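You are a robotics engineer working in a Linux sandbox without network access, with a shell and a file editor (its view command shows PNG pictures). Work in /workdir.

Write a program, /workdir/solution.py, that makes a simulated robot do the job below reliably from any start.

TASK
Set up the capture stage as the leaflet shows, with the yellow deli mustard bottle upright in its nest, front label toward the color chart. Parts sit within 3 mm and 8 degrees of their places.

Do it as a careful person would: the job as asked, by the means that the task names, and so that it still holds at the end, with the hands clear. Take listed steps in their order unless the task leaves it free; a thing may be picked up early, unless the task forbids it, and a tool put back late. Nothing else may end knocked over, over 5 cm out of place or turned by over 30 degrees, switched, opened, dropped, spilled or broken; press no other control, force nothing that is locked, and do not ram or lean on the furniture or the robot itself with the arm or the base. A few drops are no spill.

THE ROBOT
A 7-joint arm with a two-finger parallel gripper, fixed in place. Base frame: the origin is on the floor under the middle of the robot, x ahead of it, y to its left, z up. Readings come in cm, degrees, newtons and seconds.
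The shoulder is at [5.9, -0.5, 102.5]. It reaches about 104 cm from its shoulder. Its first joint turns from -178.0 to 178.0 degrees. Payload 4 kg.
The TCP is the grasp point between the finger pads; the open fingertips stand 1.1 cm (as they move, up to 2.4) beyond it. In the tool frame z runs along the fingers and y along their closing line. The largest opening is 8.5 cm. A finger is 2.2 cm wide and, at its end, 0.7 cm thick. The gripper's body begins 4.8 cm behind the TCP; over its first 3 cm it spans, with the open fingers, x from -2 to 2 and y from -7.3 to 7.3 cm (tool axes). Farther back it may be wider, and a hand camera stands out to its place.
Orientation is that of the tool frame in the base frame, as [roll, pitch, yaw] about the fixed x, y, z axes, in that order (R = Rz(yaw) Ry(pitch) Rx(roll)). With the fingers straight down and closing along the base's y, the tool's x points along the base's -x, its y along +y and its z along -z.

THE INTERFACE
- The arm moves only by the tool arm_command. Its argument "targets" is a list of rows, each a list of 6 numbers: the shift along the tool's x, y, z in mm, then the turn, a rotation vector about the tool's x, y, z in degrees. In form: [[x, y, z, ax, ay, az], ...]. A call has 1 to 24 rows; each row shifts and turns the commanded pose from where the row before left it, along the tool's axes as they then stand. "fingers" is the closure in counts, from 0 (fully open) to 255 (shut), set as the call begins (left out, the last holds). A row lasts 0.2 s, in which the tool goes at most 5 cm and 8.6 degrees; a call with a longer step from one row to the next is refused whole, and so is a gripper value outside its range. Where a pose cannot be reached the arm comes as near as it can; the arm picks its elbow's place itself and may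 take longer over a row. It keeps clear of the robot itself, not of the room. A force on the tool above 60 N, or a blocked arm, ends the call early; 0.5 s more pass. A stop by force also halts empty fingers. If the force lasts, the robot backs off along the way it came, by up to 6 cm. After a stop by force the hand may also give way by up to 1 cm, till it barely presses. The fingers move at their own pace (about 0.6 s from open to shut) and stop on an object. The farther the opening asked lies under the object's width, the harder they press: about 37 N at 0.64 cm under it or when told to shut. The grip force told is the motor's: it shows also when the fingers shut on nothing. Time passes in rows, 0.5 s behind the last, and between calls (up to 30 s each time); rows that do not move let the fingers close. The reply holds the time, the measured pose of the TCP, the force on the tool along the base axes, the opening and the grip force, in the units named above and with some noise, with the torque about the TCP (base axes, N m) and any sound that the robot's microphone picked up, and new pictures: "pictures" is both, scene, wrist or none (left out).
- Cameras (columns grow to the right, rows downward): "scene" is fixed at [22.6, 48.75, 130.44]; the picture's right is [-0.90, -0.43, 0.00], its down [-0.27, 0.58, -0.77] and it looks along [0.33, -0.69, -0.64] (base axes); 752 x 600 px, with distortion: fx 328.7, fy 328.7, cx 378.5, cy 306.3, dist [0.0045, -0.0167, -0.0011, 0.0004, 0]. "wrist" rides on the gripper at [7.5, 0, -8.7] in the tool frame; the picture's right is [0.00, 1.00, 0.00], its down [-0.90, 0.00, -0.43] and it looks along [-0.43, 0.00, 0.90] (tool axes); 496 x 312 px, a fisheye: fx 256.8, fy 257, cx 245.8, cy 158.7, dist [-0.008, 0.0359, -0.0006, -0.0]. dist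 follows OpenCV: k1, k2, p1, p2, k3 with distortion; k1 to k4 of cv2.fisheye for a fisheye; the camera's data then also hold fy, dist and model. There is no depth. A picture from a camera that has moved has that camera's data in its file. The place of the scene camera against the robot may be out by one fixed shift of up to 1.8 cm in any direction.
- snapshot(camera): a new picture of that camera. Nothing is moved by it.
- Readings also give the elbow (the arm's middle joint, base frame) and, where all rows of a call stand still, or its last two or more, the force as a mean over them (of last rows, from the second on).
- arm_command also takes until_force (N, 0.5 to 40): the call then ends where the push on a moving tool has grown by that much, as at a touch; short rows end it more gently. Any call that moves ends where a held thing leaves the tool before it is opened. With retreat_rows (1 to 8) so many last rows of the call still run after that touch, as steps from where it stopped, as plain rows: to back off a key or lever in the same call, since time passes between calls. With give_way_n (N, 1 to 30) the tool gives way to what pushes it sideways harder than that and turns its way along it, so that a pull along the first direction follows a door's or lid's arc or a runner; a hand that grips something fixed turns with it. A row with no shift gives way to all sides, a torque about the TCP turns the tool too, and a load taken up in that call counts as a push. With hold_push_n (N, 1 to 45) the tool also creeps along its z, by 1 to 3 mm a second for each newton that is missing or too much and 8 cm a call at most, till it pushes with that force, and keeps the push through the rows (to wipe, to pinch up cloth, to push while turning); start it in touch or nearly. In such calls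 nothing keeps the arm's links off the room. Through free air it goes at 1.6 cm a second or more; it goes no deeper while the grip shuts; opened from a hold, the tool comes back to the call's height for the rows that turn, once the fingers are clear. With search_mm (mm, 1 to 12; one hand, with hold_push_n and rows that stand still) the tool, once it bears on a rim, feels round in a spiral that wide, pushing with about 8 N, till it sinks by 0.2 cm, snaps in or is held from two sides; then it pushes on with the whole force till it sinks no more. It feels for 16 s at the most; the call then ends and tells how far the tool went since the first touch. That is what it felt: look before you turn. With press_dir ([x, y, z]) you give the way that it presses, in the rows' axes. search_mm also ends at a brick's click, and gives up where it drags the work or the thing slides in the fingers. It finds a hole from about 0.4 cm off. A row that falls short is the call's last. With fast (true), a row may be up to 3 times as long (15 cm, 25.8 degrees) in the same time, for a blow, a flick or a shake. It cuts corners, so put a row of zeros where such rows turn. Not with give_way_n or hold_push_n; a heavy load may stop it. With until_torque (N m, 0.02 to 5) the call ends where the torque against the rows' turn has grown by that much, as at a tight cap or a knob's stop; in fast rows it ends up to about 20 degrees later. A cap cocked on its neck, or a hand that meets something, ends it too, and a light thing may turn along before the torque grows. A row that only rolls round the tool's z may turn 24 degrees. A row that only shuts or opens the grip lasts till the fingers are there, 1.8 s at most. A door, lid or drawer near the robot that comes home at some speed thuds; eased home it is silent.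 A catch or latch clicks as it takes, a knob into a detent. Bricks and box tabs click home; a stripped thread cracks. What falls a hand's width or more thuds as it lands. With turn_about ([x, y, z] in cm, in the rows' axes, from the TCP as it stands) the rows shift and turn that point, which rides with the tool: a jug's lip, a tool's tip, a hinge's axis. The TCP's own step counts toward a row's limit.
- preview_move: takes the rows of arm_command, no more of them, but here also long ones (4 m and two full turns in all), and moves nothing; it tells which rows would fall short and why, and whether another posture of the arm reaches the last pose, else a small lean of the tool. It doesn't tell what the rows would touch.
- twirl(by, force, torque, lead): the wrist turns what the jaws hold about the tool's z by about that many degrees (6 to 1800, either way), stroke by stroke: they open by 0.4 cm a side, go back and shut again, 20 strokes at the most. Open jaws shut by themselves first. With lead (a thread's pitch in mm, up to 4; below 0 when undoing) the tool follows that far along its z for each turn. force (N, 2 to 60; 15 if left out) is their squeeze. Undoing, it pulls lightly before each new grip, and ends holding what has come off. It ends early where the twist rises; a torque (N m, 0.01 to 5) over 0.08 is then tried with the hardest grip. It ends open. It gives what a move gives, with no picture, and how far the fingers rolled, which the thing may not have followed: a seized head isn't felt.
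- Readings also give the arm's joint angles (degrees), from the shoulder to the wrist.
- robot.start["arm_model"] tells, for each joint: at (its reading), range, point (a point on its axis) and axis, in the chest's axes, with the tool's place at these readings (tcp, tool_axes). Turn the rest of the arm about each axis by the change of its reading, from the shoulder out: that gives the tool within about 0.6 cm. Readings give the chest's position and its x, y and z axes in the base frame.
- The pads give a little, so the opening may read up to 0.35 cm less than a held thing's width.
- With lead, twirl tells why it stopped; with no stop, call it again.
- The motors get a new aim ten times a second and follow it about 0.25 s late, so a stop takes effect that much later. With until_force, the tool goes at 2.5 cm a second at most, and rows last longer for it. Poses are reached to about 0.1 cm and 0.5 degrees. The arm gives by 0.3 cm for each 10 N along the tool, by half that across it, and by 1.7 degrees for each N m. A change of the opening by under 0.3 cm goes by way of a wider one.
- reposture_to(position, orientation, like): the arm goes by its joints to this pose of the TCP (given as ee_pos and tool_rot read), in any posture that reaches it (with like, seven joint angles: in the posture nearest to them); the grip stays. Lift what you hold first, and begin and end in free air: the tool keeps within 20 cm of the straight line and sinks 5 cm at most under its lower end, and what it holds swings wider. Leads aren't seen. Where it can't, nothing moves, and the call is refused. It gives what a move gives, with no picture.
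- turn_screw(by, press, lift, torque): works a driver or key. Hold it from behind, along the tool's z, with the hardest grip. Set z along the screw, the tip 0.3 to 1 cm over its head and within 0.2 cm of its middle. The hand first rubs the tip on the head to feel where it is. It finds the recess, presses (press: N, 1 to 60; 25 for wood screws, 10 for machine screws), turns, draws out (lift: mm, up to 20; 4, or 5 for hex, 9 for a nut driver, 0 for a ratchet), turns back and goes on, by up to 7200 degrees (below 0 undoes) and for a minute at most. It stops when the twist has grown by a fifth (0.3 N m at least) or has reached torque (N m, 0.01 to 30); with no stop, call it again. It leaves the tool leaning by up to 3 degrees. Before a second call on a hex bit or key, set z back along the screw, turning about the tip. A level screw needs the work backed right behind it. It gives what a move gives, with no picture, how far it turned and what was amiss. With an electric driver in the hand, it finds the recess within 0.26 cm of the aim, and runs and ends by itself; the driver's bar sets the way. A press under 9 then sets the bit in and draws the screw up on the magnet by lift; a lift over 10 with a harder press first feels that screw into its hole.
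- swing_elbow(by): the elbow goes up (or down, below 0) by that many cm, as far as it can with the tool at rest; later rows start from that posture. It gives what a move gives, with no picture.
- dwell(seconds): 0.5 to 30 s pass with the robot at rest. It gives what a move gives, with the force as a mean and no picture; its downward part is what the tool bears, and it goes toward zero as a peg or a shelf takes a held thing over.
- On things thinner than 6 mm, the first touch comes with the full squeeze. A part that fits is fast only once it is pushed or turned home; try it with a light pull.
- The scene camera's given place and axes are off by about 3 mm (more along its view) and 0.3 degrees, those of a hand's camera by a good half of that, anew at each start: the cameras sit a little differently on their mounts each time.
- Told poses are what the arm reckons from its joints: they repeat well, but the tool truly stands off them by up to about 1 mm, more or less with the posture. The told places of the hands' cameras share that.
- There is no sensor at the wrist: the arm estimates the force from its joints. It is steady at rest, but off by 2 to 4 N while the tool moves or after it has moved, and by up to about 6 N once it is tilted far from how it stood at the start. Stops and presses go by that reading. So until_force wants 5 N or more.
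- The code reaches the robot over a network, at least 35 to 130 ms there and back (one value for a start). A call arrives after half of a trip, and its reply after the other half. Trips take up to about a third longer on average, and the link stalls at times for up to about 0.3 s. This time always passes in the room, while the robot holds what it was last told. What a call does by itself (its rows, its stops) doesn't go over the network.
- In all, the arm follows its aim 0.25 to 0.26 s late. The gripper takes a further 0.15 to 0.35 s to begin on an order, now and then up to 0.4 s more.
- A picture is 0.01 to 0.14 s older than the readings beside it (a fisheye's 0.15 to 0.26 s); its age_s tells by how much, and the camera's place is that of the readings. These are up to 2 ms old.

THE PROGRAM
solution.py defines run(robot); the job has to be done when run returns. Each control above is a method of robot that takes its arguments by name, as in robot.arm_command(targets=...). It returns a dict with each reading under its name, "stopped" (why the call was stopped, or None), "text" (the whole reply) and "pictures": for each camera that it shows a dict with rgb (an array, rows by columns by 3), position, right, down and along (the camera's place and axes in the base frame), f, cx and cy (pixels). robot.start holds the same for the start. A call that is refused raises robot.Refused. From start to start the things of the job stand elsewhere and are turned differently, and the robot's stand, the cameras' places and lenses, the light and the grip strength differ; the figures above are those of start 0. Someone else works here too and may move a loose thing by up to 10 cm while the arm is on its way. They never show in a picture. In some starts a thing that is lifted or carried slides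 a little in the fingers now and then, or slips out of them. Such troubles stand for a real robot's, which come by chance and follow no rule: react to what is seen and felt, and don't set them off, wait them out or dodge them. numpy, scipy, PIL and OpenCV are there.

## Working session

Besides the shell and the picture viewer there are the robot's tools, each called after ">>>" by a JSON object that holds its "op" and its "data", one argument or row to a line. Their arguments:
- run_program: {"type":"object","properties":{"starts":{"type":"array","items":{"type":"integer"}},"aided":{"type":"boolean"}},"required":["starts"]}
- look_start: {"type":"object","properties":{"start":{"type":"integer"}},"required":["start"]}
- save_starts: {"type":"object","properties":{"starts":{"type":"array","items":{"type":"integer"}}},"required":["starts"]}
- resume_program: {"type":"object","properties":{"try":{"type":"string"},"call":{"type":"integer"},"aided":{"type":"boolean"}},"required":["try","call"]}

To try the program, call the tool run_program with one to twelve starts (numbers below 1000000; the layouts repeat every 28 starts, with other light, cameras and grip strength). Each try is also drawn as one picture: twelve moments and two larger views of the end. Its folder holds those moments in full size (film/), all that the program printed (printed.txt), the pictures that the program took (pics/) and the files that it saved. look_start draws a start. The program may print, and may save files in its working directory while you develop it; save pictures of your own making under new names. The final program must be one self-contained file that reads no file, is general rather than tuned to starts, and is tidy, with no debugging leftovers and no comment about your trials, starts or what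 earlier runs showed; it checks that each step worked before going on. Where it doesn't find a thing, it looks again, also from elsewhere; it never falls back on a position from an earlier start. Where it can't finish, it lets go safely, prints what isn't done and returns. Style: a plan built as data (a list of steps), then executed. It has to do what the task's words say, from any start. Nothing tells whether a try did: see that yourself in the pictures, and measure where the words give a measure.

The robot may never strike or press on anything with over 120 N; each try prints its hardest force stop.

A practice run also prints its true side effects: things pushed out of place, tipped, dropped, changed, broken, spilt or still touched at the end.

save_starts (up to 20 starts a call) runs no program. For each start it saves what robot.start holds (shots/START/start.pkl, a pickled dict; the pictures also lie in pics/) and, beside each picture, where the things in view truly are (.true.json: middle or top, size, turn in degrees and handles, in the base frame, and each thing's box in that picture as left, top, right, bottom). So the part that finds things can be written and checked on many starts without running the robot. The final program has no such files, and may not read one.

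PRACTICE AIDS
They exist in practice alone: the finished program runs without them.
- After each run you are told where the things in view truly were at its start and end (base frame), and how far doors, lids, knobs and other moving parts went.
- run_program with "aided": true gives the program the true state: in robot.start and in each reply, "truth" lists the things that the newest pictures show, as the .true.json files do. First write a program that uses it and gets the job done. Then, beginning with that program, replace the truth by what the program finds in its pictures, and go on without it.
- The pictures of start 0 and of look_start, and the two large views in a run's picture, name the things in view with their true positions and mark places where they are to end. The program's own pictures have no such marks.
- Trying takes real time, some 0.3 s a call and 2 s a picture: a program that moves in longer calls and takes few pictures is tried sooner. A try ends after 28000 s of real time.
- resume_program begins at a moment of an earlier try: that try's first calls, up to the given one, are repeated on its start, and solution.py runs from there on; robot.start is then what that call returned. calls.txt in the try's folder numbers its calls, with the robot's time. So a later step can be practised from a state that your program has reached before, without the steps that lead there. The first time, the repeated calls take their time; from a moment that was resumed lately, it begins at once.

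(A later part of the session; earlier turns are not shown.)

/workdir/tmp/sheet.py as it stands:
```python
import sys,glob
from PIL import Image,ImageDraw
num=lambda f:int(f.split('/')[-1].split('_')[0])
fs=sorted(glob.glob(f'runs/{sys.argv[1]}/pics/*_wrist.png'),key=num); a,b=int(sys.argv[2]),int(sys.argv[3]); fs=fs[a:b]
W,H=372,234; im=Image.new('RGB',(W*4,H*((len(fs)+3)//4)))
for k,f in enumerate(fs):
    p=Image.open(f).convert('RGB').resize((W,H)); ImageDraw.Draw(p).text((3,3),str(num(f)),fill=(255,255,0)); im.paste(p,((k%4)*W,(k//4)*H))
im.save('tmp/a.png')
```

>>> {"op": "run_program", "data": {
  "starts": [138,139,165,176,181,193,204,210]
}}

```text
start 138: the program ran to its end; ended at 532 s after 314 calls; force stops 0; side effects: none; picture: runs/035_start138/film.png
truly, at the start (base frame, cm): capture stage middle [61.1, 17.6, 75.6], turned -83.0 degrees; riser block middle [56.9, -23.1, 76.0], turned -61.0 degrees; bottle nest middle [48.0, -5.4, 75.5], turned -94.0 degrees; deli mustard bottle middle [63.8, 35.7, 83.7], turned -121.0 degrees; red marker cube middle [47.6, 48.9, 75.5], turned -27.0 degrees; green marker cube middle [44.7, 26.6, 75.5], turned 71.0 degrees; blue marker cube middle [48.0, 64.1, 75.5], turned 115.0 degrees; orange marker cube middle [51.3, 32.6, 75.5], turned -107.0 degrees; matt reference ball middle [72.6, 2.7, 78.9], turned -87.0 degrees; mirror reference ball middle [78.8, -11.4, 78.9], turned 177.0 degrees; color chart middle [65.2, -0.8, 77.4], turned -91.0 degrees; plywood parts rest middle [65.1, -6.8, 75.0], turned -91.0 degrees
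truly, at the end (base frame, cm): capture stage middle [61.1, 17.6, 75.6], turned -83.0 degrees; riser block middle [60.7, 17.6, 77.4], turned 7.0 degrees; bottle nest middle [60.7, 17.7, 79.9], turned -83.0 degrees; deli mustard bottle middle [60.7, 17.6, 89.3], turned -84.0 degrees; red marker cube middle [52.5, 24.5, 76.9], turned -83.0 degrees; green marker cube middle [54.3, 8.9, 76.9], turned 7.0 degrees; blue marker cube middle [64.1, 10.1, 76.9], turned 6.0 degrees; orange marker cube middle [62.2, 25.6, 76.9], turned -173.0 degrees; matt reference ball middle [68.2, 26.3, 80.3], turned -65.0 degrees; mirror reference ball middle [70.0, 10.8, 80.3], turned -161.0 degrees; color chart middle [53.4, 16.8, 77.9], turned -83.0 degrees; plywood parts rest middle [65.1, -6.8, 75.0], turned -91.0 degrees; capture stage leaflet middle [93.3, 14.7, 87.3], turned -82.0 degrees
blue cube: it slipped out of the grip
The stage is set up.

start 139: the program ran to its end; ended at 799 s after 415 calls; force stops 0; side effects: none; picture: runs/035_start139/film.png
truly, at the start (base frame, cm): capture stage middle [53.3, 16.1, 75.6], turned -89.0 degrees; riser block middle [43.0, -24.5, 76.0], turned 38.0 degrees; bottle nest middle [40.2, -2.9, 75.5], turned -94.0 degrees; deli mustard bottle middle [60.4, 40.1, 83.7], turned -75.0 degrees; red marker cube middle [41.4, 50.3, 75.5], turned 37.0 degrees; green marker cube middle [40.9, 39.2, 75.5], turned -15.0 degrees; blue marker cube middle [37.7, 29.1, 75.5], turned -43.0 degrees; orange marker cube middle [52.9, 63.3, 75.5], turned -176.0 degrees; matt reference ball middle [68.7, -9.4, 78.9], turned 65.0 degrees; mirror reference ball middle [37.9, 7.0, 78.9], turned -3.0 degrees; color chart middle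 [55.5, -0.9, 77.4], turned -85.0 degrees; small marker board middle [60.4, 40.1, 74.2], turned -100.0 degrees
truly, at the end (base frame, cm): capture stage middle [53.3, 16.1, 75.6], turned -89.0 degrees; riser block middle [52.8, 16.0, 77.4], turned 90.0 degrees; bottle nest middle [52.9, 16.0, 79.9], turned -90.0 degrees; deli mustard bottle middle [52.9, 16.1, 89.3], turned -89.0 degrees; red marker cube middle [45.4, 23.8, 76.9], turned 0.0 degrees; green marker cube middle [45.6, 8.2, 76.9], turned -89.0 degrees; blue marker cube middle [55.4, 8.3, 76.9], turned -179.0 degrees; orange marker cube middle [55.2, 23.9, 76.9], turned 90.0 degrees; matt reference ball middle [61.2, 23.9, 80.3], turned 96.0 degrees; mirror reference ball middle [61.4, 8.3, 80.3], turned -2.0 degrees; color chart middle [45.6, 16.0, 77.9], turned -89.0 degrees; plywood parts rest middle [56.0, -6.9, 75.0], turned -85.0 degrees; capture stage leaflet middle [88.6, 21.5, 87.3], turned -88.0 degrees
nest: it slipped out of the grip
matt ball: it slipped out of the grip
matt ball: it slipped out of the grip
The stage is set up.

start 165: the program ran to its end; ended at 566 s after 333 calls; force stops 0; side effects: none; picture: runs/035_start165/film.png
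truly, at the start (base frame, cm): capture stage middle [61.9, 7.9, 75.6], turned -95.0 degrees; riser block middle [45.6, -29.8, 76.0], turned 121.0 degrees; bottle nest middle [45.2, -11.7, 75.5], turned -90.0 degrees; deli mustard bottle middle [58.1, 33.7, 83.7], turned -78.0 degrees; red marker cube middle [47.0, 1.8, 75.5], turned 50.0 degrees; green marker cube middle [72.8, 25.0, 75.5], turned 69.0 degrees; blue marker cube middle [49.4, 41.2, 75.5], turned 131.0 degrees; orange marker cube middle [56.1, 53.0, 75.5], turned 155.0 degrees; matt reference ball middle [81.7, -21.2, 78.9], turned -49.0 degrees; mirror reference ball middle [54.7, -9.1, 75.5], turned 87.0 degrees; color chart middle [63.0, -11.0, 77.4], turned -90.0 degrees; plywood parts rest middle [63.0, -17.0, 75.0], turned -90.0 degrees; small marker board middle [58.1, 33.7, 74.2], turned -103.0 degrees
truly, at the end (base frame, cm): capture stage middle [61.9, 7.9, 75.6], turned -95.0 degrees; riser block middle [61.4, 7.9, 77.4], turned 175.0 degrees; bottle nest middle [61.4, 7.9, 79.9], turned -96.0 degrees; deli mustard bottle middle [61.4, 7.9, 89.3], turned -95.0 degrees; red marker cube middle [54.9, 16.4, 76.9], turned -5.0 degrees; green marker cube middle [53.4, 0.9, 76.9], turned 85.0 degrees; blue marker cube middle [63.2, 0.0, 76.9], turned 85.0 degrees; orange marker cube middle [64.6, 15.5, 76.9], turned 174.0 degrees; matt reference ball middle [70.6, 14.9, 80.3], turned -10.0 degrees; mirror reference ball middle [69.1, -0.5, 80.3], turned 152.0 degrees; color chart middle [54.1, 8.7, 77.9], turned -95.0 degrees; plywood parts rest middle [63.0, -17.0, 75.0], turned -90.0 degrees; capture stage leaflet middle [91.5, 7.1, 87.3], turned -90.0 degrees
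The stage is set up.

start 176: the program ran to its end; ended at 641 s after 245 calls; force stops 0; side effects: none; picture: runs/035_start176/film.png
truly, at the start (base frame, cm): capture stage middle [55.4, 18.5, 75.6], turned -2.0 degrees; riser block middle [54.6, -17.8, 76.0], turned -92.0 degrees; bottle nest middle [53.2, -1.4, 75.5], turned 17.0 degrees; deli mustard bottle middle [64.2, 41.9, 83.7], turned -64.0 degrees; red marker cube middle [51.5, 39.7, 75.5], turned 40.0 degrees; green marker cube middle [47.6, 34.0, 75.5], turned -108.0 degrees; blue marker cube middle [51.5, 64.4, 75.5], turned -155.0 degrees; orange marker cube middle [52.3, 47.9, 75.5], turned 20.0 degrees; matt reference ball middle [63.2, -23.4, 78.9], turned -149.0 degrees; mirror reference ball middle [73.7, -4.2, 75.9], turned 91.0 degrees; color chart middle [66.4, 0.1, 77.4], turned -89.0 degrees
truly, at the end (base frame, cm): capture stage middle [55.4, 18.5, 75.6], turned -2.0 degrees; riser block middle [55.4, 18.0, 77.4], turned -92.0 degrees; bottle nest middle [54.5, 6.0, 76.2], turned -3.0 degrees; deli mustard bottle middle [64.2, 41.9, 83.7], turned -64.0 degrees; red marker cube middle [51.5, 39.7, 75.5], turned 40.0 degrees; green marker cube middle [47.6, 34.0, 75.5], turned -108.0 degrees; blue marker cube middle [51.5, 64.4, 75.5], turned -155.0 degrees; orange marker cube middle [52.3, 47.9, 75.5], turned 20.0 degrees; matt reference ball middle [63.2, -23.4, 78.9], turned -149.0 degrees; mirror reference ball middle [73.7, -4.2, 75.9], turned 91.0 degrees; color chart middle [66.4, 0.1, 77.4], turned -89.0 degrees; plywood parts rest middle [66.5, -5.9, 75.0], turned -89.0 degrees
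riser: it slipped out of the grip
nest: it slipped out of the grip
nest: there is no way to grip it and bring it to its place
nest: there is no way to grip it and bring it to its place
nest: there is no way to grip it and bring it to its place
nest: there is no way to grip it and bring it to its place
nest: there is no way to grip it and bring it to its place
nest: there is no way to grip it and bring it to its place
nest: there is no way to grip it and bring it to its place
nest: there is no way to grip it and bring it to its place
nest: there is no way to grip it and bring it to its place
nest: there is no way to grip it and bring it to its place
nest: there is no way to grip it and bring it to its place
nest: giving up
Not done: nest, matt ball, mirror ball, orange cube, blue cube, green cube, red cube, bottle, chart.

start 181: the program ran to its end; ended at 594 s after 334 calls; force stops 0; side effects: none; picture: runs/035_start181/film.png
truly, at the start (base frame, cm): capture stage middle [59.9, 9.5, 75.6], turned 14.0 degrees; riser block middle [51.3, -23.1, 76.0], turned 131.0 degrees; bottle nest middle [48.1, -12.2, 75.5], turned -29.0 degrees; deli mustard bottle middle [67.3, 34.3, 83.7], turned -65.0 degrees; red marker cube middle [45.9, 30.1, 75.5], turned 160.0 degrees; green marker cube middle [51.9, 27.2, 75.5], turned -137.0 degrees; blue marker cube middle [43.7, 0.6, 75.5], turned 70.0 degrees; orange marker cube middle [76.9, 37.3, 75.5], turned -90.0 degrees; matt reference ball middle [69.6, -8.1, 78.9], turned -29.0 degrees; mirror reference ball middle [78.7, -22.4, 78.9], turned -64.0 degrees; color chart middle [63.0, -11.0, 77.4], turned -90.0 degrees; plywood parts rest middle [63.0, -17.0, 75.0], turned -90.0 degrees
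truly, at the end (base frame, cm): capture stage middle [59.9, 9.5, 75.6], turned 14.0 degrees; riser block middle [60.1, 9.0, 77.4], turned -166.0 degrees; bottle nest middle [60.1, 9.0, 79.9], turned 14.0 degrees; deli mustard bottle middle [60.0, 9.0, 89.3], turned 15.0 degrees; red marker cube middle [54.2, 0.0, 76.9], turned 103.0 degrees; green marker cube middle [69.3, 3.7, 76.9], turned -165.0 degrees; blue marker cube middle [67.0, 13.2, 76.9], turned 104.0 degrees; orange marker cube middle [51.9, 9.6, 76.9], turned -166.0 degrees; matt reference ball middle [50.4, 15.4, 80.3], turned 0.0 degrees; mirror reference ball middle [65.6, 19.1, 80.3], turned -21.0 degrees; color chart middle [61.7, 1.9, 77.9], turned 13.0 degrees; capture stage leaflet middle [91.6, 11.1, 87.3], turned -84.0 degrees; small marker board middle [67.3, 34.3, 74.2], turned -90.0 degrees; plywood parts rest middle [63.0, -17.0, 75.0], turned -90.0 degrees
The stage is set up.

start 193: the program ran to its end; ended at 641 s after 344 calls; force stops 0; side effects: none; picture: runs/035_start193/film.png
truly, at the start (base frame, cm): capture stage middle [61.9, 7.9, 75.6], turned -95.0 degrees; riser block middle [45.6, -29.8, 76.0], turned 121.0 degrees; bottle nest middle [45.2, -11.7, 75.5], turned -90.0 degrees; deli mustard bottle middle [58.1, 33.7, 83.7], turned -78.0 degrees; red marker cube middle [47.0, 1.8, 75.5], turned 50.0 degrees; green marker cube middle [72.8, 25.0, 75.5], turned 69.0 degrees; blue marker cube middle [49.4, 41.2, 75.5], turned 131.0 degrees; orange marker cube middle [56.1, 53.0, 75.5], turned 155.0 degrees; matt reference ball middle [81.7, -21.2, 78.9], turned -49.0 degrees; mirror reference ball middle [54.7, -9.1, 75.5], turned 87.0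 degrees; color chart middle [63.0, -11.0, 77.4], turned -90.0 degrees; small marker board middle [58.1, 33.7, 74.2], turned -103.0 degrees
truly, at the end (base frame, cm): capture stage middle [61.9, 7.9, 75.6], turned -95.0 degrees; riser block middle [61.3, 7.9, 77.4], turned 175.0 degrees; bottle nest middle [61.3, 7.9, 79.9], turned -96.0 degrees; deli mustard bottle middle [61.4, 7.9, 89.3], turned -96.0 degrees; red marker cube middle [54.9, 16.5, 76.9], turned -5.0 degrees; green marker cube middle [53.4, 1.0, 76.9], turned 85.0 degrees; blue marker cube middle [63.2, 0.0, 76.9], turned 84.0 degrees; matt reference ball middle [70.5, 15.0, 80.3], turned -10.0 degrees; mirror reference ball middle [69.1, -0.5, 80.3], turned 152.0 degrees; color chart middle [54.1, 8.7, 77.9], turned -96.0 degrees; plywood parts rest middle [63.0, -17.0, 75.0], turned -90.0 degrees; capture stage leaflet middle [91.5, 7.1, 87.3], turned -90.0 degrees
The stage is set up.

start 204: the program ran to its end; ended at 609 s after 346 calls; force stops 0; side effects: none; picture: runs/035_start204/film.png
truly, at the start (base frame, cm): capture stage middle [55.4, 18.5, 75.6], turned -2.0 degrees; riser block middle [54.6, -17.8, 76.0], turned -92.0 degrees; bottle nest middle [53.2, -1.4, 75.5], turned 17.0 degrees; deli mustard bottle middle [64.2, 41.9, 83.7], turned -64.0 degrees; red marker cube middle [51.5, 39.7, 75.5], turned 40.0 degrees; green marker cube middle [47.6, 34.0, 75.5], turned -108.0 degrees; blue marker cube middle [51.5, 64.4, 75.5], turned -155.0 degrees; orange marker cube middle [52.3, 47.9, 75.5], turned 20.0 degrees; matt reference ball middle [63.2, -23.4, 78.9], turned -149.0 degrees; mirror reference ball middle [73.7, -4.2, 75.9], turned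 91.0 degrees; color chart middle [66.4, 0.1, 77.4], turned -89.0 degrees; plywood parts rest middle [66.5, -5.9, 75.0], turned -89.0 degrees
truly, at the end (base frame, cm): capture stage middle [55.4, 18.5, 75.6], turned -2.0 degrees; riser block middle [55.4, 17.9, 77.4], turned -92.0 degrees; bottle nest middle [55.4, 17.9, 79.9], turned -1.0 degrees; deli mustard bottle middle [55.5, 18.0, 89.3], turned -2.0 degrees; red marker cube middle [47.4, 10.9, 76.9], turned -2.0 degrees; green marker cube middle [63.0, 10.4, 76.9], turned 178.0 degrees; blue marker cube middle [63.3, 20.2, 76.9], turned 178.0 degrees; orange marker cube middle [47.7, 20.6, 76.9], turned -1.0 degrees; matt reference ball middle [47.9, 26.7, 80.3], turned -91.0 degrees; mirror reference ball middle [63.4, 26.2, 80.3], turned 7.0 degrees; color chart middle [55.2, 10.7, 77.9], turned -2.0 degrees; capture stage leaflet middle [89.1, 25.1, 87.3], turned -97.0 degrees; small marker board middle [64.2, 41.9, 74.2], turned -89.0 degrees; plywood parts rest middle [66.5, -5.9, 75.0], turned -89.0 degrees
The stage is set up.

start 210: the program ran to its end; ended at 474 s after 294 calls; force stops 0; side effects: none; picture: runs/035_start210/film.png
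truly, at the start (base frame, cm): capture stage middle [61.9, 18.2, 75.6], turned 92.0 degrees; riser block middle [80.9, 9.3, 76.0], turned 13.0 degrees; bottle nest middle [53.8, -1.6, 75.5], turned 101.0 degrees; deli mustard bottle middle [72.6, 38.8, 83.7], turned -176.0 degrees; red marker cube middle [58.6, 51.4, 75.5], turned -148.0 degrees; green marker cube middle [49.1, 51.9, 75.5], turned 13.0 degrees; blue marker cube middle [58.1, 43.7, 75.5], turned -163.0 degrees; orange marker cube middle [51.0, 39.1, 75.5], turned 134.0 degrees; matt reference ball middle [60.9, -12.8, 78.9], turned 44.0 degrees; mirror reference ball middle [53.5, -13.4, 78.9], turned 175.0 degrees; color chart middle [70.7, -2.2, 77.4], turned -75.0 degrees; plywood parts rest middle [72.2, -8.0, 75.0], turned -75.0 degrees
truly, at the end (base frame, cm): capture stage middle [61.9, 18.2, 75.6], turned 92.0 degrees; riser block middle [62.4, 18.2, 77.4], turned 2.0 degrees; bottle nest middle [62.3, 18.2, 79.9], turned 92.0 degrees; deli mustard bottle middle [62.4, 18.2, 89.3], turned 92.0 degrees; green marker cube middle [69.4, 26.3, 76.9], turned 3.0 degrees; blue marker cube middle [59.6, 25.9, 76.9], turned -178.0 degrees; orange marker cube middle [60.2, 10.3, 76.9], turned 92.0 degrees; matt reference ball middle [54.1, 10.1, 80.3], turned 77.0 degrees; mirror reference ball middle [53.5, 25.7, 80.3], turned -138.0 degrees; color chart middle [69.6, 18.5, 77.9], turned 92.0 degrees; small marker board middle [73.2, 42.7, 74.2], turned -99.0 degrees
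The stage is set up.
```

```bash
cd /workdir; ls runs/035_start176/pics/*_wrist.png | wc -l; python3 tmp/sheet.py 035_start176 20 36; grep -n "def make_nest" -A26 src/b_things.py; grep -n "class Hold" -A28 src/b_things.py
```

```text
85
111:def make_nest():
112-    solids = [box((-5.25, 5.25), (-2.58, 2.58), (0, 1.6), colour="white")]
113-    rim = np.array([(3.45, 2.79), (4.45, 2.08), (5.08, 0.9), (5.08, -0.9), (4.45, -2.08), (3.45, -2.79)])
114-    for end, k in itertools.product((-1, 1), range(len(rim) - 1)):
115-        outer = rim[k:k + 2] * end
116-        levels = (outer, 1.6), (outer, 3.1), (outer * [0.924, 0.9], 1.6), (outer * [0.924, 0.9], 2.4)
117-        solids.append(Solid([(*point, z) for points, z in levels for point in points], colour="white", smooth=True))
118-    holds = [Hold(5.2, 0.9, 0.7, 0.2, (0, 180)), Hold(5.2, 0.9, 0.7, 0.2, (0, 180), (-1.8, 1.8), cost=4),
119-             lying_hold(1.6, 0.8, 1.0, (0, 180), cost=6, frame=about(0.8 * UP, turn(x=90)))]
120-    return Thing("nest", solids, 2, holds=holds, tips=OTHER_FACES)
121-
122-
123-def make_ball(name, colour):
124-    solids = [ball(1.9, 7.95, colour=colour), lathe([(0.97, 0), (0.97, 2.9)], colour="black", smooth=True),
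125-              lathe([(0.37, 2.9), (0.37, 6.1)], smooth=True)]
126-    holds = [Hold(3.8, 7.95, 1.85, 0, ANY_WAY),
127-             *(lying_hold(3.8, 7.95, bite, (0, 180), cost=cost + abs(skew) / 15, frame=about(7.95 * UP, turn(x=skew)))
128-               for bite, cost in ((1.2, 5), (0.4, 9)) for skew in (0, -20, 20, -40, 40)),
129-             *(lying_hold(width, height, 0.7, (0, 180), cost=cost)
130-               for width, height, cost in ((1.94, 1.9, 7), (1.94, 0.8, 8), (0.74, 4.45, 9)))]
131-    return Thing(name, solids, 0, holds=holds, tips=((0, 83.3, 0),), sway=30)
132-
133-
134-def make_cube(colour):
135-    holds = [Hold(3.0, 1.6, 1.0, 0.35, QUARTERS, (0, -0.6, 0.6, -1.2, 1.2)),
136-             Hold(3.0, 2.2, 0.6, 1.2, QUARTERS, (0, -0.6, 0.6, -1.2, 1.2), cost=1.5),
137-             Hold(4.2, 1.7, 1.0, 0.5, (45, 135, 225, 315), (0, -0.3, 0.3), cost=2)]
14:class Hold:
15-    """A way to grip a part: the point of the pads that lies `bite` behind their tips meets its axis at `height`."""
16-    width: float
17-    height: float
18-    bite: float
19-    floor: float                                   # the pads stay above this height on the upright part
20-    headings: tuple                                # of the hand's x about the part's axis
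21-    sides: tuple = (0,)                            # shifts of the pads along the part
22-    cost: float = 0.0
23-    lying: bool = False                            # it serves only to take a lying part out of a tight spot
24-    frame: np.ndarray = field(default_factory=shift)    # the axes, in the part's own, in which all this is meant
25-
26-
27-def lying_hold(width, height, bite, headings, **more):
28-    return Hold(width, height, bite, -np.inf, headings, lying=True, **more)
29-
30-
31-@dataclass(eq=False)
32-class Thing:
33-    """A thing's shape and look, and its pose once it is found."""
34-    name: str
35-    solids: list
36-    symmetry: int = 1                              # equal turns about its axis; 0 when it is round
37-    prints: list = field(default_factory=list)     # (colour, points, normal): what tells its sides apart
38-    paints: list = field(default_factory=list)     # the same, for colours that are not those of a whole solid
39-    lines: np.ndarray = None                       # rows of point, direction, normal, kind (light 1, dark -1, border 0)
40-    holds: list = field(default_factory=list)
41-    flips: tuple = ()                              # turns about its middle that only its prints tell apart
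42-    tips: tuple = ()                               # turns from upright to the other ways in which it can lie
```

View /workdir/tmp/a.png

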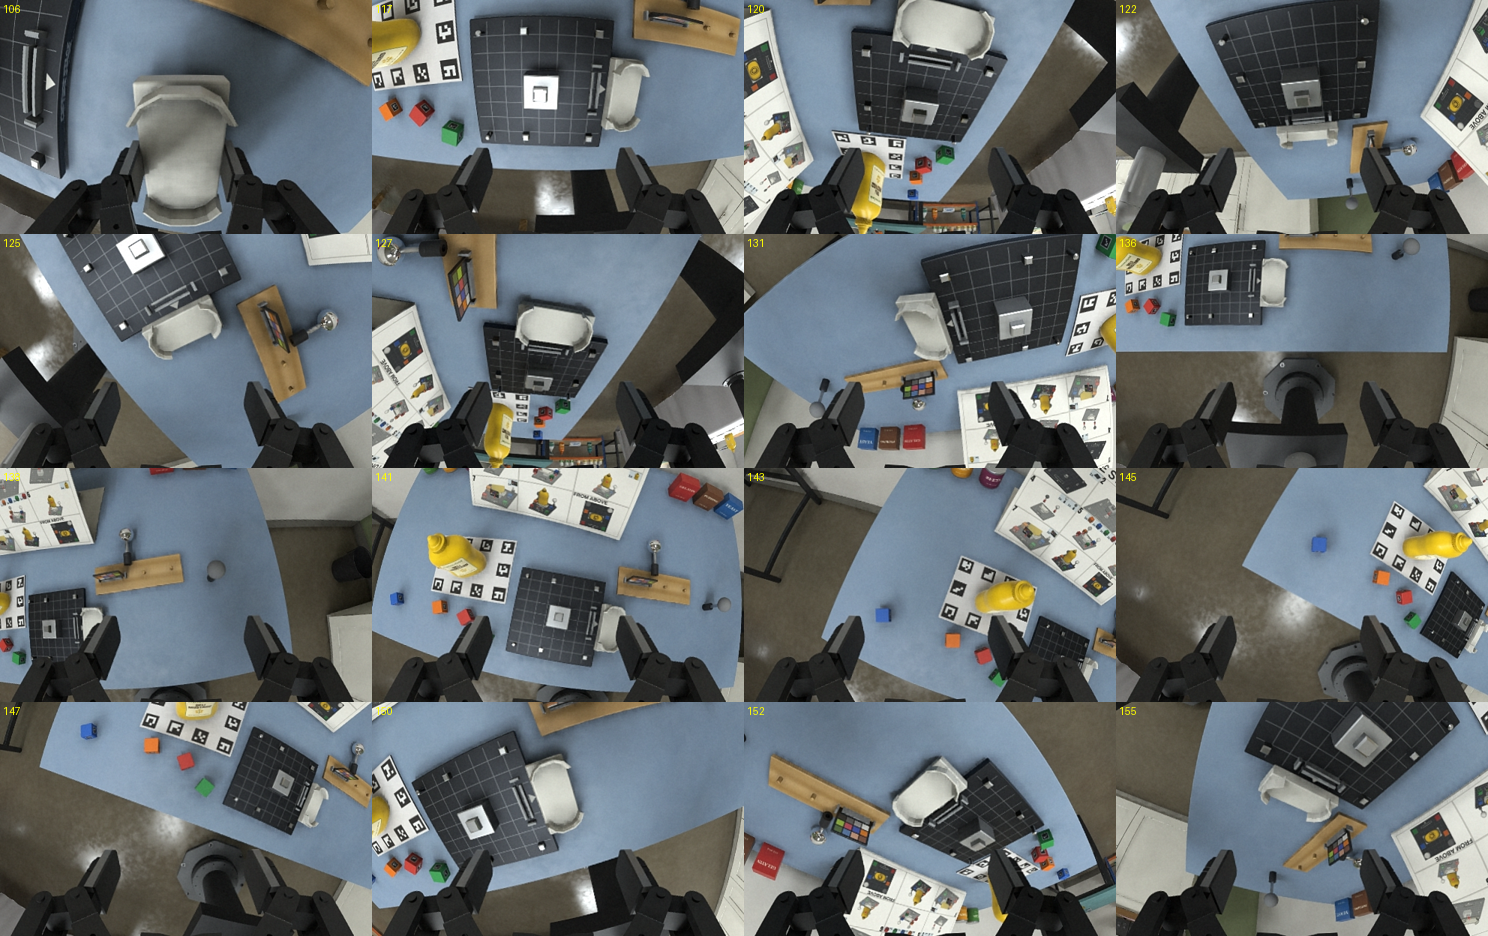

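```bash
cd /workdir && wc -l src/*.py && cat tmp/t41.py && cat src/d_planning.py
```

```text
   156 src/a_geometry.py
   239 src/b_things.py
   543 src/c_vision.py
   267 src/d_planning.py
    96 src/e_arm.py
   643 src/f_job.py
  1944 total
# cache the state after the first look of each clean run
exec(open('tmp/mkstate.py').read().split("if __name__=='__main__'")[0])
import os
def names(run): return sorted((f.split('/')[-1].split('_')[0] for f in glob.glob(f'runs/{run}/pics/*_wrist.png')),key=int)
def state(run):
    fs=names(run)[1:15]
    zs=[json.load(open(f'runs/{run}/pics/{f}_wrist.json'))['position'][2] for f in fs]
    n=6 if zs[6]<110 else 12; fs=fs[:n+2]
    vs=[vw(pic(run,f)) for f in fs]; J=Job(R)
    J.search(J.stage,Survey(vs[:1])); J.table=Survey(vs[:n])
    for t in J.things.values(): J.search(t,J.table)
    J.table_colour=np.median([v.table_colour for v in vs[:n]],axis=0)
    J.mount=calibrate(J.stage,vs,J.others(J.stage)); J.note(J.stage,J.stage.pose,vs)
    for t in J.others(J.stage): t.pose=settle(t,t.pose,vs,J.others(t))
    return J,vs
def cached(run):
    f=f'tmp/st_{run}.pkl'
    if not os.path.exists(f):
        J,vs=state(run)
        pickle.dump(dict(mount=J.mount,tc=J.table_colour,poses={k:t.pose for k,t in J.things.items()}),open(f,'wb'))
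    d=pickle.load(open(f,'rb')); J=Job(R); J.mount=d['mount']; J.table_colour=d['tc']
    for k,p in d['poses'].items(): J.things[k].pose=p
    return J
CLEAN=sorted(r.split('/')[1] for r in glob.glob('runs/0[23]*') if r.split('/')[1][:3] in ('028','030','031','032') and os.path.isdir(r))
if __name__=='__main__':
    for run in CLEAN[int(sys.argv[1])::2]:
        t0=time.time(); J=cached(run); ns=names(run)
        hs=[json.load(open(f'runs/{run}/pics/{f}_wrist.json'))['position'][2] for f in ns[-12:]]
        print(run,len(ns),round(time.time()-t0),np.round(hs).astype(int),flush=True)


# ---------------------------------------------------------------- planning

SHOULDER = np.array([6.0, 0.0, 102.5])
UPPER_ARM, FOREARM, WRIST_TO_TCP = 42.08, 31.43, 31.0
LONGEST_REACH, SHORTEST_REACH = 72.3, 28.0
ROLL_LIMIT, SWIVEL = 175, 38          # the wrist rolls this far, and farther as the elbow swings aside by this much
LEANS = 0, 5, -5, 10, -10, 18, -18, 25, -25, 32, -32, 40, -40, 47, -47
PICK_GAP, RELEASE_GAP = 1.6, 0.8     # how much wider than the part the fingers open
APPROACH = 5.0                       # the hand comes straight down to a part from this height
SAG = 1.1                            # room over the things for a part that sinks in the fingers
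ROW_TURN = 7.5                       # degrees in one row of a move


def hand_pose(position, spin, lean=(0, 0)):
    """The fingers point down, the camera is on the side of `spin`; then the hand leans about its x and y."""
    return shift(*position) @ turn(z=spin) @ DOWN @ turn(*lean)


def spin_and_lean(pose):
    level = swing_to(pose[:3, 2], -UP) @ pose
    return heading(level[:3, 0]), turn_of(inverse(level) @ pose)[:2]


def to_wrist(pose):
    return pose[:3, 3] - WRIST_TO_TCP * pose[:3, 2] - SHOULDER


def wrist_angles(pose, swivel=0.0):
    """The twist, bend and roll of the wrist with the elbow straight up, or swung aside by `swivel` degrees."""
    reach = np.clip(np.linalg.norm(to_wrist(pose)), 12, UPPER_ARM + FOREARM)
    out = unit(to_wrist(pose))
    side = turn(*swivel * out)[:3, :3] @ unit(np.cross(UP, out))
    dip = np.arccos(min(1, (FOREARM ** 2 + reach ** 2 - UPPER_ARM ** 2) / (2 * FOREARM * reach)))
    forearm = out * np.cos(dip) - np.cross(out, side) * np.sin(dip)
    hinge = unit(np.cross(forearm, pose[:3, 2]))
    roll = np.degrees(np.arctan2(hinge @ pose[:3, 0], -hinge @ pose[:3, 1]))
    return angle_between(hinge, side), angle_between(forearm, pose[:3, 2]), roll


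def strain(pose):
    """0 where the arm is at ease in this pose; it grows toward the arm's limits."""
    reach = np.linalg.norm(to_wrist(pose))
    if not SHORTEST_REACH < reach < LONGEST_REACH + 0.01:
        return np.inf
    twist, bend, _ = wrist_angles(pose)
    if twist > 85 or not 9 < bend < 113:
        return np.inf
    return float(2 * ramp(reach, 68, 72) + 2 * ramp(twist, 45, 85) + 2 * ramp(bend, 25, 9))


def rolls(pose, other=None):
    """The (cost, roll) of the wrist's two ways round to the pose, with the turn between that and another roll."""
    roll = wrist_angles(pose)[2]
    limit = ROLL_LIMIT + min(abs(wrap(wrist_angles(pose, swivel)[2] - roll)) for swivel in (-SWIVEL, SWIVEL))
    return [(2.5 * ramp(abs(way), 150, 200) + 50 * ramp(abs(way), limit - 8, limit + 2)
             + (0 if other is None else abs(way - other) / 100), way) for way in (roll, roll - 360 * np.sign(roll))]


def within_reach(pose):
    """The pose, drawn level toward the robot as far as the arm's length asks."""
    wrist = to_wrist(pose)
    excess = np.hypot(*wrist[:2]) - np.sqrt(max(LONGEST_REACH ** 2 - wrist[2] ** 2, 0))
    return shift(*-max(excess, 0) * unit(wrist[:2])) @ pose


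def line(start, end, step):
    """Poses after start up to end, the shortest way."""
    travel, twist = end[:3, 3] - start[:3, 3], turn_of(inverse(start) @ end)
    count = int(max(np.linalg.norm(travel) / step, np.linalg.norm(twist) / ROW_TURN)) + 1
    return [shift(*part * travel) @ start @ turn(*part * twist) for part in np.arange(1, count + 1) / count]


def spread_points(solids, spacing):
    return np.vstack([points for solid in solids
                      for points in (solid.corners[::len(solid.corners) // 30 + 1],
                                     solid.surface(spacing * max(1, solid.radius / 3.5))[0])])


@functools.lru_cache
def hand_points(opening, spacing=0.55):
    return spread_points(make_hand(min(opening, 8.5)).solids, spacing)


def swell(heights, radius):
    """The highest value within the radius round each cell."""
    size = 2 * round(radius / CELL) + 1
    return cv2.dilate(heights, cv2.getStructuringElement(cv2.MORPH_ELLIPSE, (size, size)))


def safest_track(start, end, risk):
    """The level waypoints from start to end along which the cells' risks add up least."""
    spots = np.vstack([start, end, CELLS[::4, ::4, :2].reshape(-1, 2)])
    risks = risk[cell_of(spots)]
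    a, b = KDTree(spots).query_pairs(4.6, output_type="ndarray").T
    costs = np.linalg.norm(spots[a] - spots[b], axis=1) * (risks[a] + risks[b]) + 0.01
    _, onward = dijkstra(coo_matrix((costs, (a, b)), (len(spots),) * 2), False, 1, return_predecessors=True)
    track = [0]
    while track[-1] != 1:
        track.append(onward[track[-1]] if onward[track[-1]] >= 0 else 1)
    return spots[track]


class Room:
    """The things as columns down to the table, so that from a clear pose the way straight up is clear too."""

    FLOOR_SHARE = 8                  # a gap over a floor counts so many times, since its height is well known

    def __init__(self, things):
        self.columns, self.costs = [], {}
        for thing in things:
            for solid in thing.solids:
                corners = place(thing.pose, solid.corners)
                normals = solid.planes[:, :3] @ thing.pose[:3, :3].T
                roofs = np.c_[normals, solid.planes[:, 3] - normals @ thing.pose[:3, 3]][normals[:, 2] > 0.01]
                roofs *= self.FLOOR_SHARE if thing.deck and solid is thing.solids[0] else 1
                walls = np.insert(ConvexHull(corners[:, :2]).equations, 2, 0, axis=1)
                self.columns.append((corners.min(axis=0) * [1, 1, 0], corners.max(axis=0), np.vstack([roofs, walls])))

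    def heights(self):
        """How high the things reach over each cell."""
        heights = np.full(CELLS.shape[:2], TABLE, np.float32)
        for start, end, planes in self.columns:
            (top, bottom), (left, right) = cell_of(np.array([start - CELL, end + CELL]))
            cells = np.s_[top:bottom + 1, left:right + 1]
            levels, roof = CELLS[cells] @ planes[:, :3].T + planes[:, 3], planes[:, 2] > 0
            tops = np.minimum((-levels[..., roof] / planes[roof, 2]).min(axis=-1), end[2])
            heights[cells] = np.maximum(heights[cells], tops * (levels[..., ~roof].max(axis=-1) < 0.75 * CELL))
        return heights

    def clearance(self, points, enough=3.0):
        low, high = points.min(axis=0) - enough, points.max(axis=0) + enough
        least = min(enough, self.FLOOR_SHARE * (points[:, 2].min() - TABLE))
        for start, end, planes in self.columns:
            if least < 0:
                break
            if np.all(start < high) and np.all(end > low):
                near = points[np.all((points > start - least) & (points < end + least), axis=1)]
                least = (near @ planes[:, :3].T + planes[:, 3]).max(axis=1).min(initial=least)
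        return least

    def cost(self, pose, opening, rise):
        """How awkward it is for the hand to come down by `rise` to this pose."""
        if pose[2, 2] > -0.6 or abs(pose[2, 1]) > 0.4:
            return np.inf
        key = (pose.round(2) + 0.0).tobytes(), round(opening, 1), rise
        if key not in self.costs:
            cost = (angle_between(pose[:3, 2], -UP) / 31) ** 2 + max(strain(pose), strain(shift(z=rise) @ pose))
            clearance = self.clearance(place(pose, hand_points(key[1])), 1.5) if cost < np.inf else 0
            self.costs[key] = cost + 1.5 / clearance ** 2 - 0.66 if clearance > 0.25 else np.inf
        return self.costs[key]

    def risks(self, size, headroom, table_top):
        """For each cell, how bad it is to carry a part there: over things, high up, near an edge or hardly in reach."""
        below, beside = swell(self.heights, size + 2.5) - TABLE, swell(self.heights, 9.5) - TABLE - headroom
        edge = ndimage.distance_transform_edt(table_top) * CELL
        reach = np.linalg.norm((CELLS - SHOULDER)[..., :2], axis=-1)
        return (1 + 2 * (below > 0.2) + np.maximum(below, beside) / 1.5 + 4 * ramp(edge, 10, 2)
                + 20 * ramp(abs(reach - 53), 20, 30))

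    def flight(self, start, end, swing, points, track, centre, margin, lowest, step, level):
        """Poses from above start to above end, as low as keeps the hand's `points` a margin off everything.

        The point `centre` of the hand follows the track, and the hand spins by `swing` where that is easiest.
        It points straight down meanwhile if that eases the arm, or if `level` asks for it."""
        (spin, lean), (_, end_lean) = spin_and_lean(start), spin_and_lean(end)
        lengths = np.r_[0, np.cumsum(np.linalg.norm(np.diff(track, axis=0), axis=1) + 1e-6)]
        roof = swell(self.heights + SAG * (self.heights > TABLE + 0.5), margin + 0.5) + margin
        first, last = (spin, *lean), (spin + swing, *end_lean)
        windows = [(0, 1)]
        if np.linalg.norm(np.subtract(last, first)) > 25:
            windows += [(0, 0.05), (0, 0.3), (0.2, 0.5), (0.5, 0.8), (0.7, 1)]
        schedules = [((0, 0.2, 0.8, 1), (first, (spin, 0, 0), (spin + swing, 0, 0), last))]
        schedules += [(window, (first, last)) for window in windows if not level]

        def along(parts, knots, values):
            return np.transpose([np.interp(parts, knots, column) for column in np.transpose(values)])

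        def lifted(pose):
            above = place(pose, points)
            return shift(z=max((roof[cell_of(above)] - above[:, 2]).max(), 0)) @ pose

        def effort(pose):
            overhang = np.linalg.norm(pose[:2, :3] @ centre)
            return 1 + (pose[2, 3] - lowest) / 6 + (overhang / 4) ** 2 + min(strain(pose), 80)

        options = []
        for schedule in schedules:
            parts = np.linspace(0, 1, 200)
            turning = np.linalg.norm(np.gradient(along(parts, *schedule), axis=0), axis=1)
            rows = np.cumsum(np.maximum(lengths[-1] / 200 / step, turning / ROW_TURN) + 1e-6)
            parts, poses = np.interp(np.linspace(rows[0], rows[-1], int(rows[-1]) + 2), rows, parts), []
            for at, angles in zip(along(parts * lengths[-1], lengths, track), along(parts, *schedule)):
                pose = hand_pose((0, 0, lowest), angles[0], angles[1:])
                poses.append(lifted(within_reach(lifted(shift(*at - place(pose, centre)[:2]) @ pose))))
            needed = ndimage.maximum_filter1d([pose[2, 3] for pose in poses], 3)
            needed[[0, -1]] = np.maximum(needed[[0, -1]], [start[2, 3], end[2, 3]])
            apart = abs(np.subtract.outer(*[np.arange(len(poses))] * 2))
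            heights = (needed - 0.75 * step * apart).max(axis=1)
            poses = [within_reach(shift(z=height - pose[2, 3]) @ pose) for pose, height in zip(poses, heights)]
            options.append((sum(effort(pose) for pose in poses), poses))
        return min(options, key=lambda option: option[0])[1]


@dataclass
class Move:
    """A grip (the hand's pose in the part's frame), the wrist's roll for it, and where the part is to go."""
    cost: float
    grip: np.ndarray
    width: float
    roll: float
    goal: np.ndarray


def cost_of(move):
    return move.cost if move else np.inf


def blindness(part, hold, lens):
    """The cost of a grip in which the part is near the picture's border, or in which its top hides the rest of it."""
    off_centre = angle_between(place(inverse(lens), part.middle), UP)
    off_axis = angle_between(lens[:3, 3] - hold.height * UP, UP)
    return float(4 * ramp(off_centre, 25, 40) + 2.5 * ramp(off_axis, 28, 16))


@functools.lru_cache
def grips(part, up, goal_up):
    """The (cost, grip, width) of each way to take the part, the handiest first.

    `up` and `goal_up` are the directions in its frame that point up as it is taken and as it is put down."""
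    found, up, goal_up = [], np.array(up), np.array(goal_up)
    for hold in part.holds:
        if hold.lying and max(up[2], goal_up[2]) > 0.6:
            continue
        tips = patch((-1.1, 1.1), (-hold.width / 2 - 0.7, hold.width / 2 + 0.7), (hold.bite, hold.bite), 2)
        for angle, side, lean in itertools.product(hold.headings, hold.sides, LEANS):
            pads = hold.frame @ turn(z=angle) @ shift(side, 0, hold.height) @ DOWN
            across, slant, along = -up @ pads[:3, :3]
            pads = pads @ turn(y=np.degrees(np.arctan2(across, along)) + lean)
            if abs(slant) > 0.4 or goal_up @ pads[:3, 2] > -0.6:
                continue
            for axis, floor in (UP, hold.floor), *((axis, (part.corners @ axis).min() + 0.1) for axis in (goal_up, up)):
                pads = shift(*axis * max(floor - (place(pads, tips) @ axis).min(), 0)) @ pads
            grip = pads @ shift(z=hold.bite - 1.1 - finger_drop(hold.width))
            hand = hand_points(round(hold.width + PICK_GAP, 1), 1.0)
            if up[2] > 0.99 or part.distance(np.eye(4), place(grip, hand)).min() > 0.1:
                cost = hold.cost + 1.5 * abs(side) + (5 * slant) ** 2 + blindness(part, hold, grip @ LENS)
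                found.append((cost, abs(lean), grip, hold.width))
    found.sort(key=lambda find: find[0] + (find[1] / 22) ** 2)
    return [(cost, grip, width) for cost, _, grip, width in found]


def best_move(part, start, goals, room, rise, limit=np.inf):
    """The least awkward move of the part from start to one of the goals, where it must come down by `rise`."""
    best = None
    for cost, grip, width in grips(part, *(tuple(pose[2, :3].round(2)) for pose in (start, goals[0]))):
        cost += room.cost(start @ grip, width + PICK_GAP, APPROACH) if cost < limit else 0
        for goal in goals if cost < limit else []:
            total = cost + room.cost(goal @ grip, width + RELEASE_GAP, rise)
            if total < limit:
                winding, roll = min((first + min(rolls(goal @ grip, roll))[0], roll)
                                    for first, roll in rolls(start @ grip))
                if total + winding < limit:
                    best, limit = Move(total + winding, grip, width, roll, goal), total + winding
    return best
```

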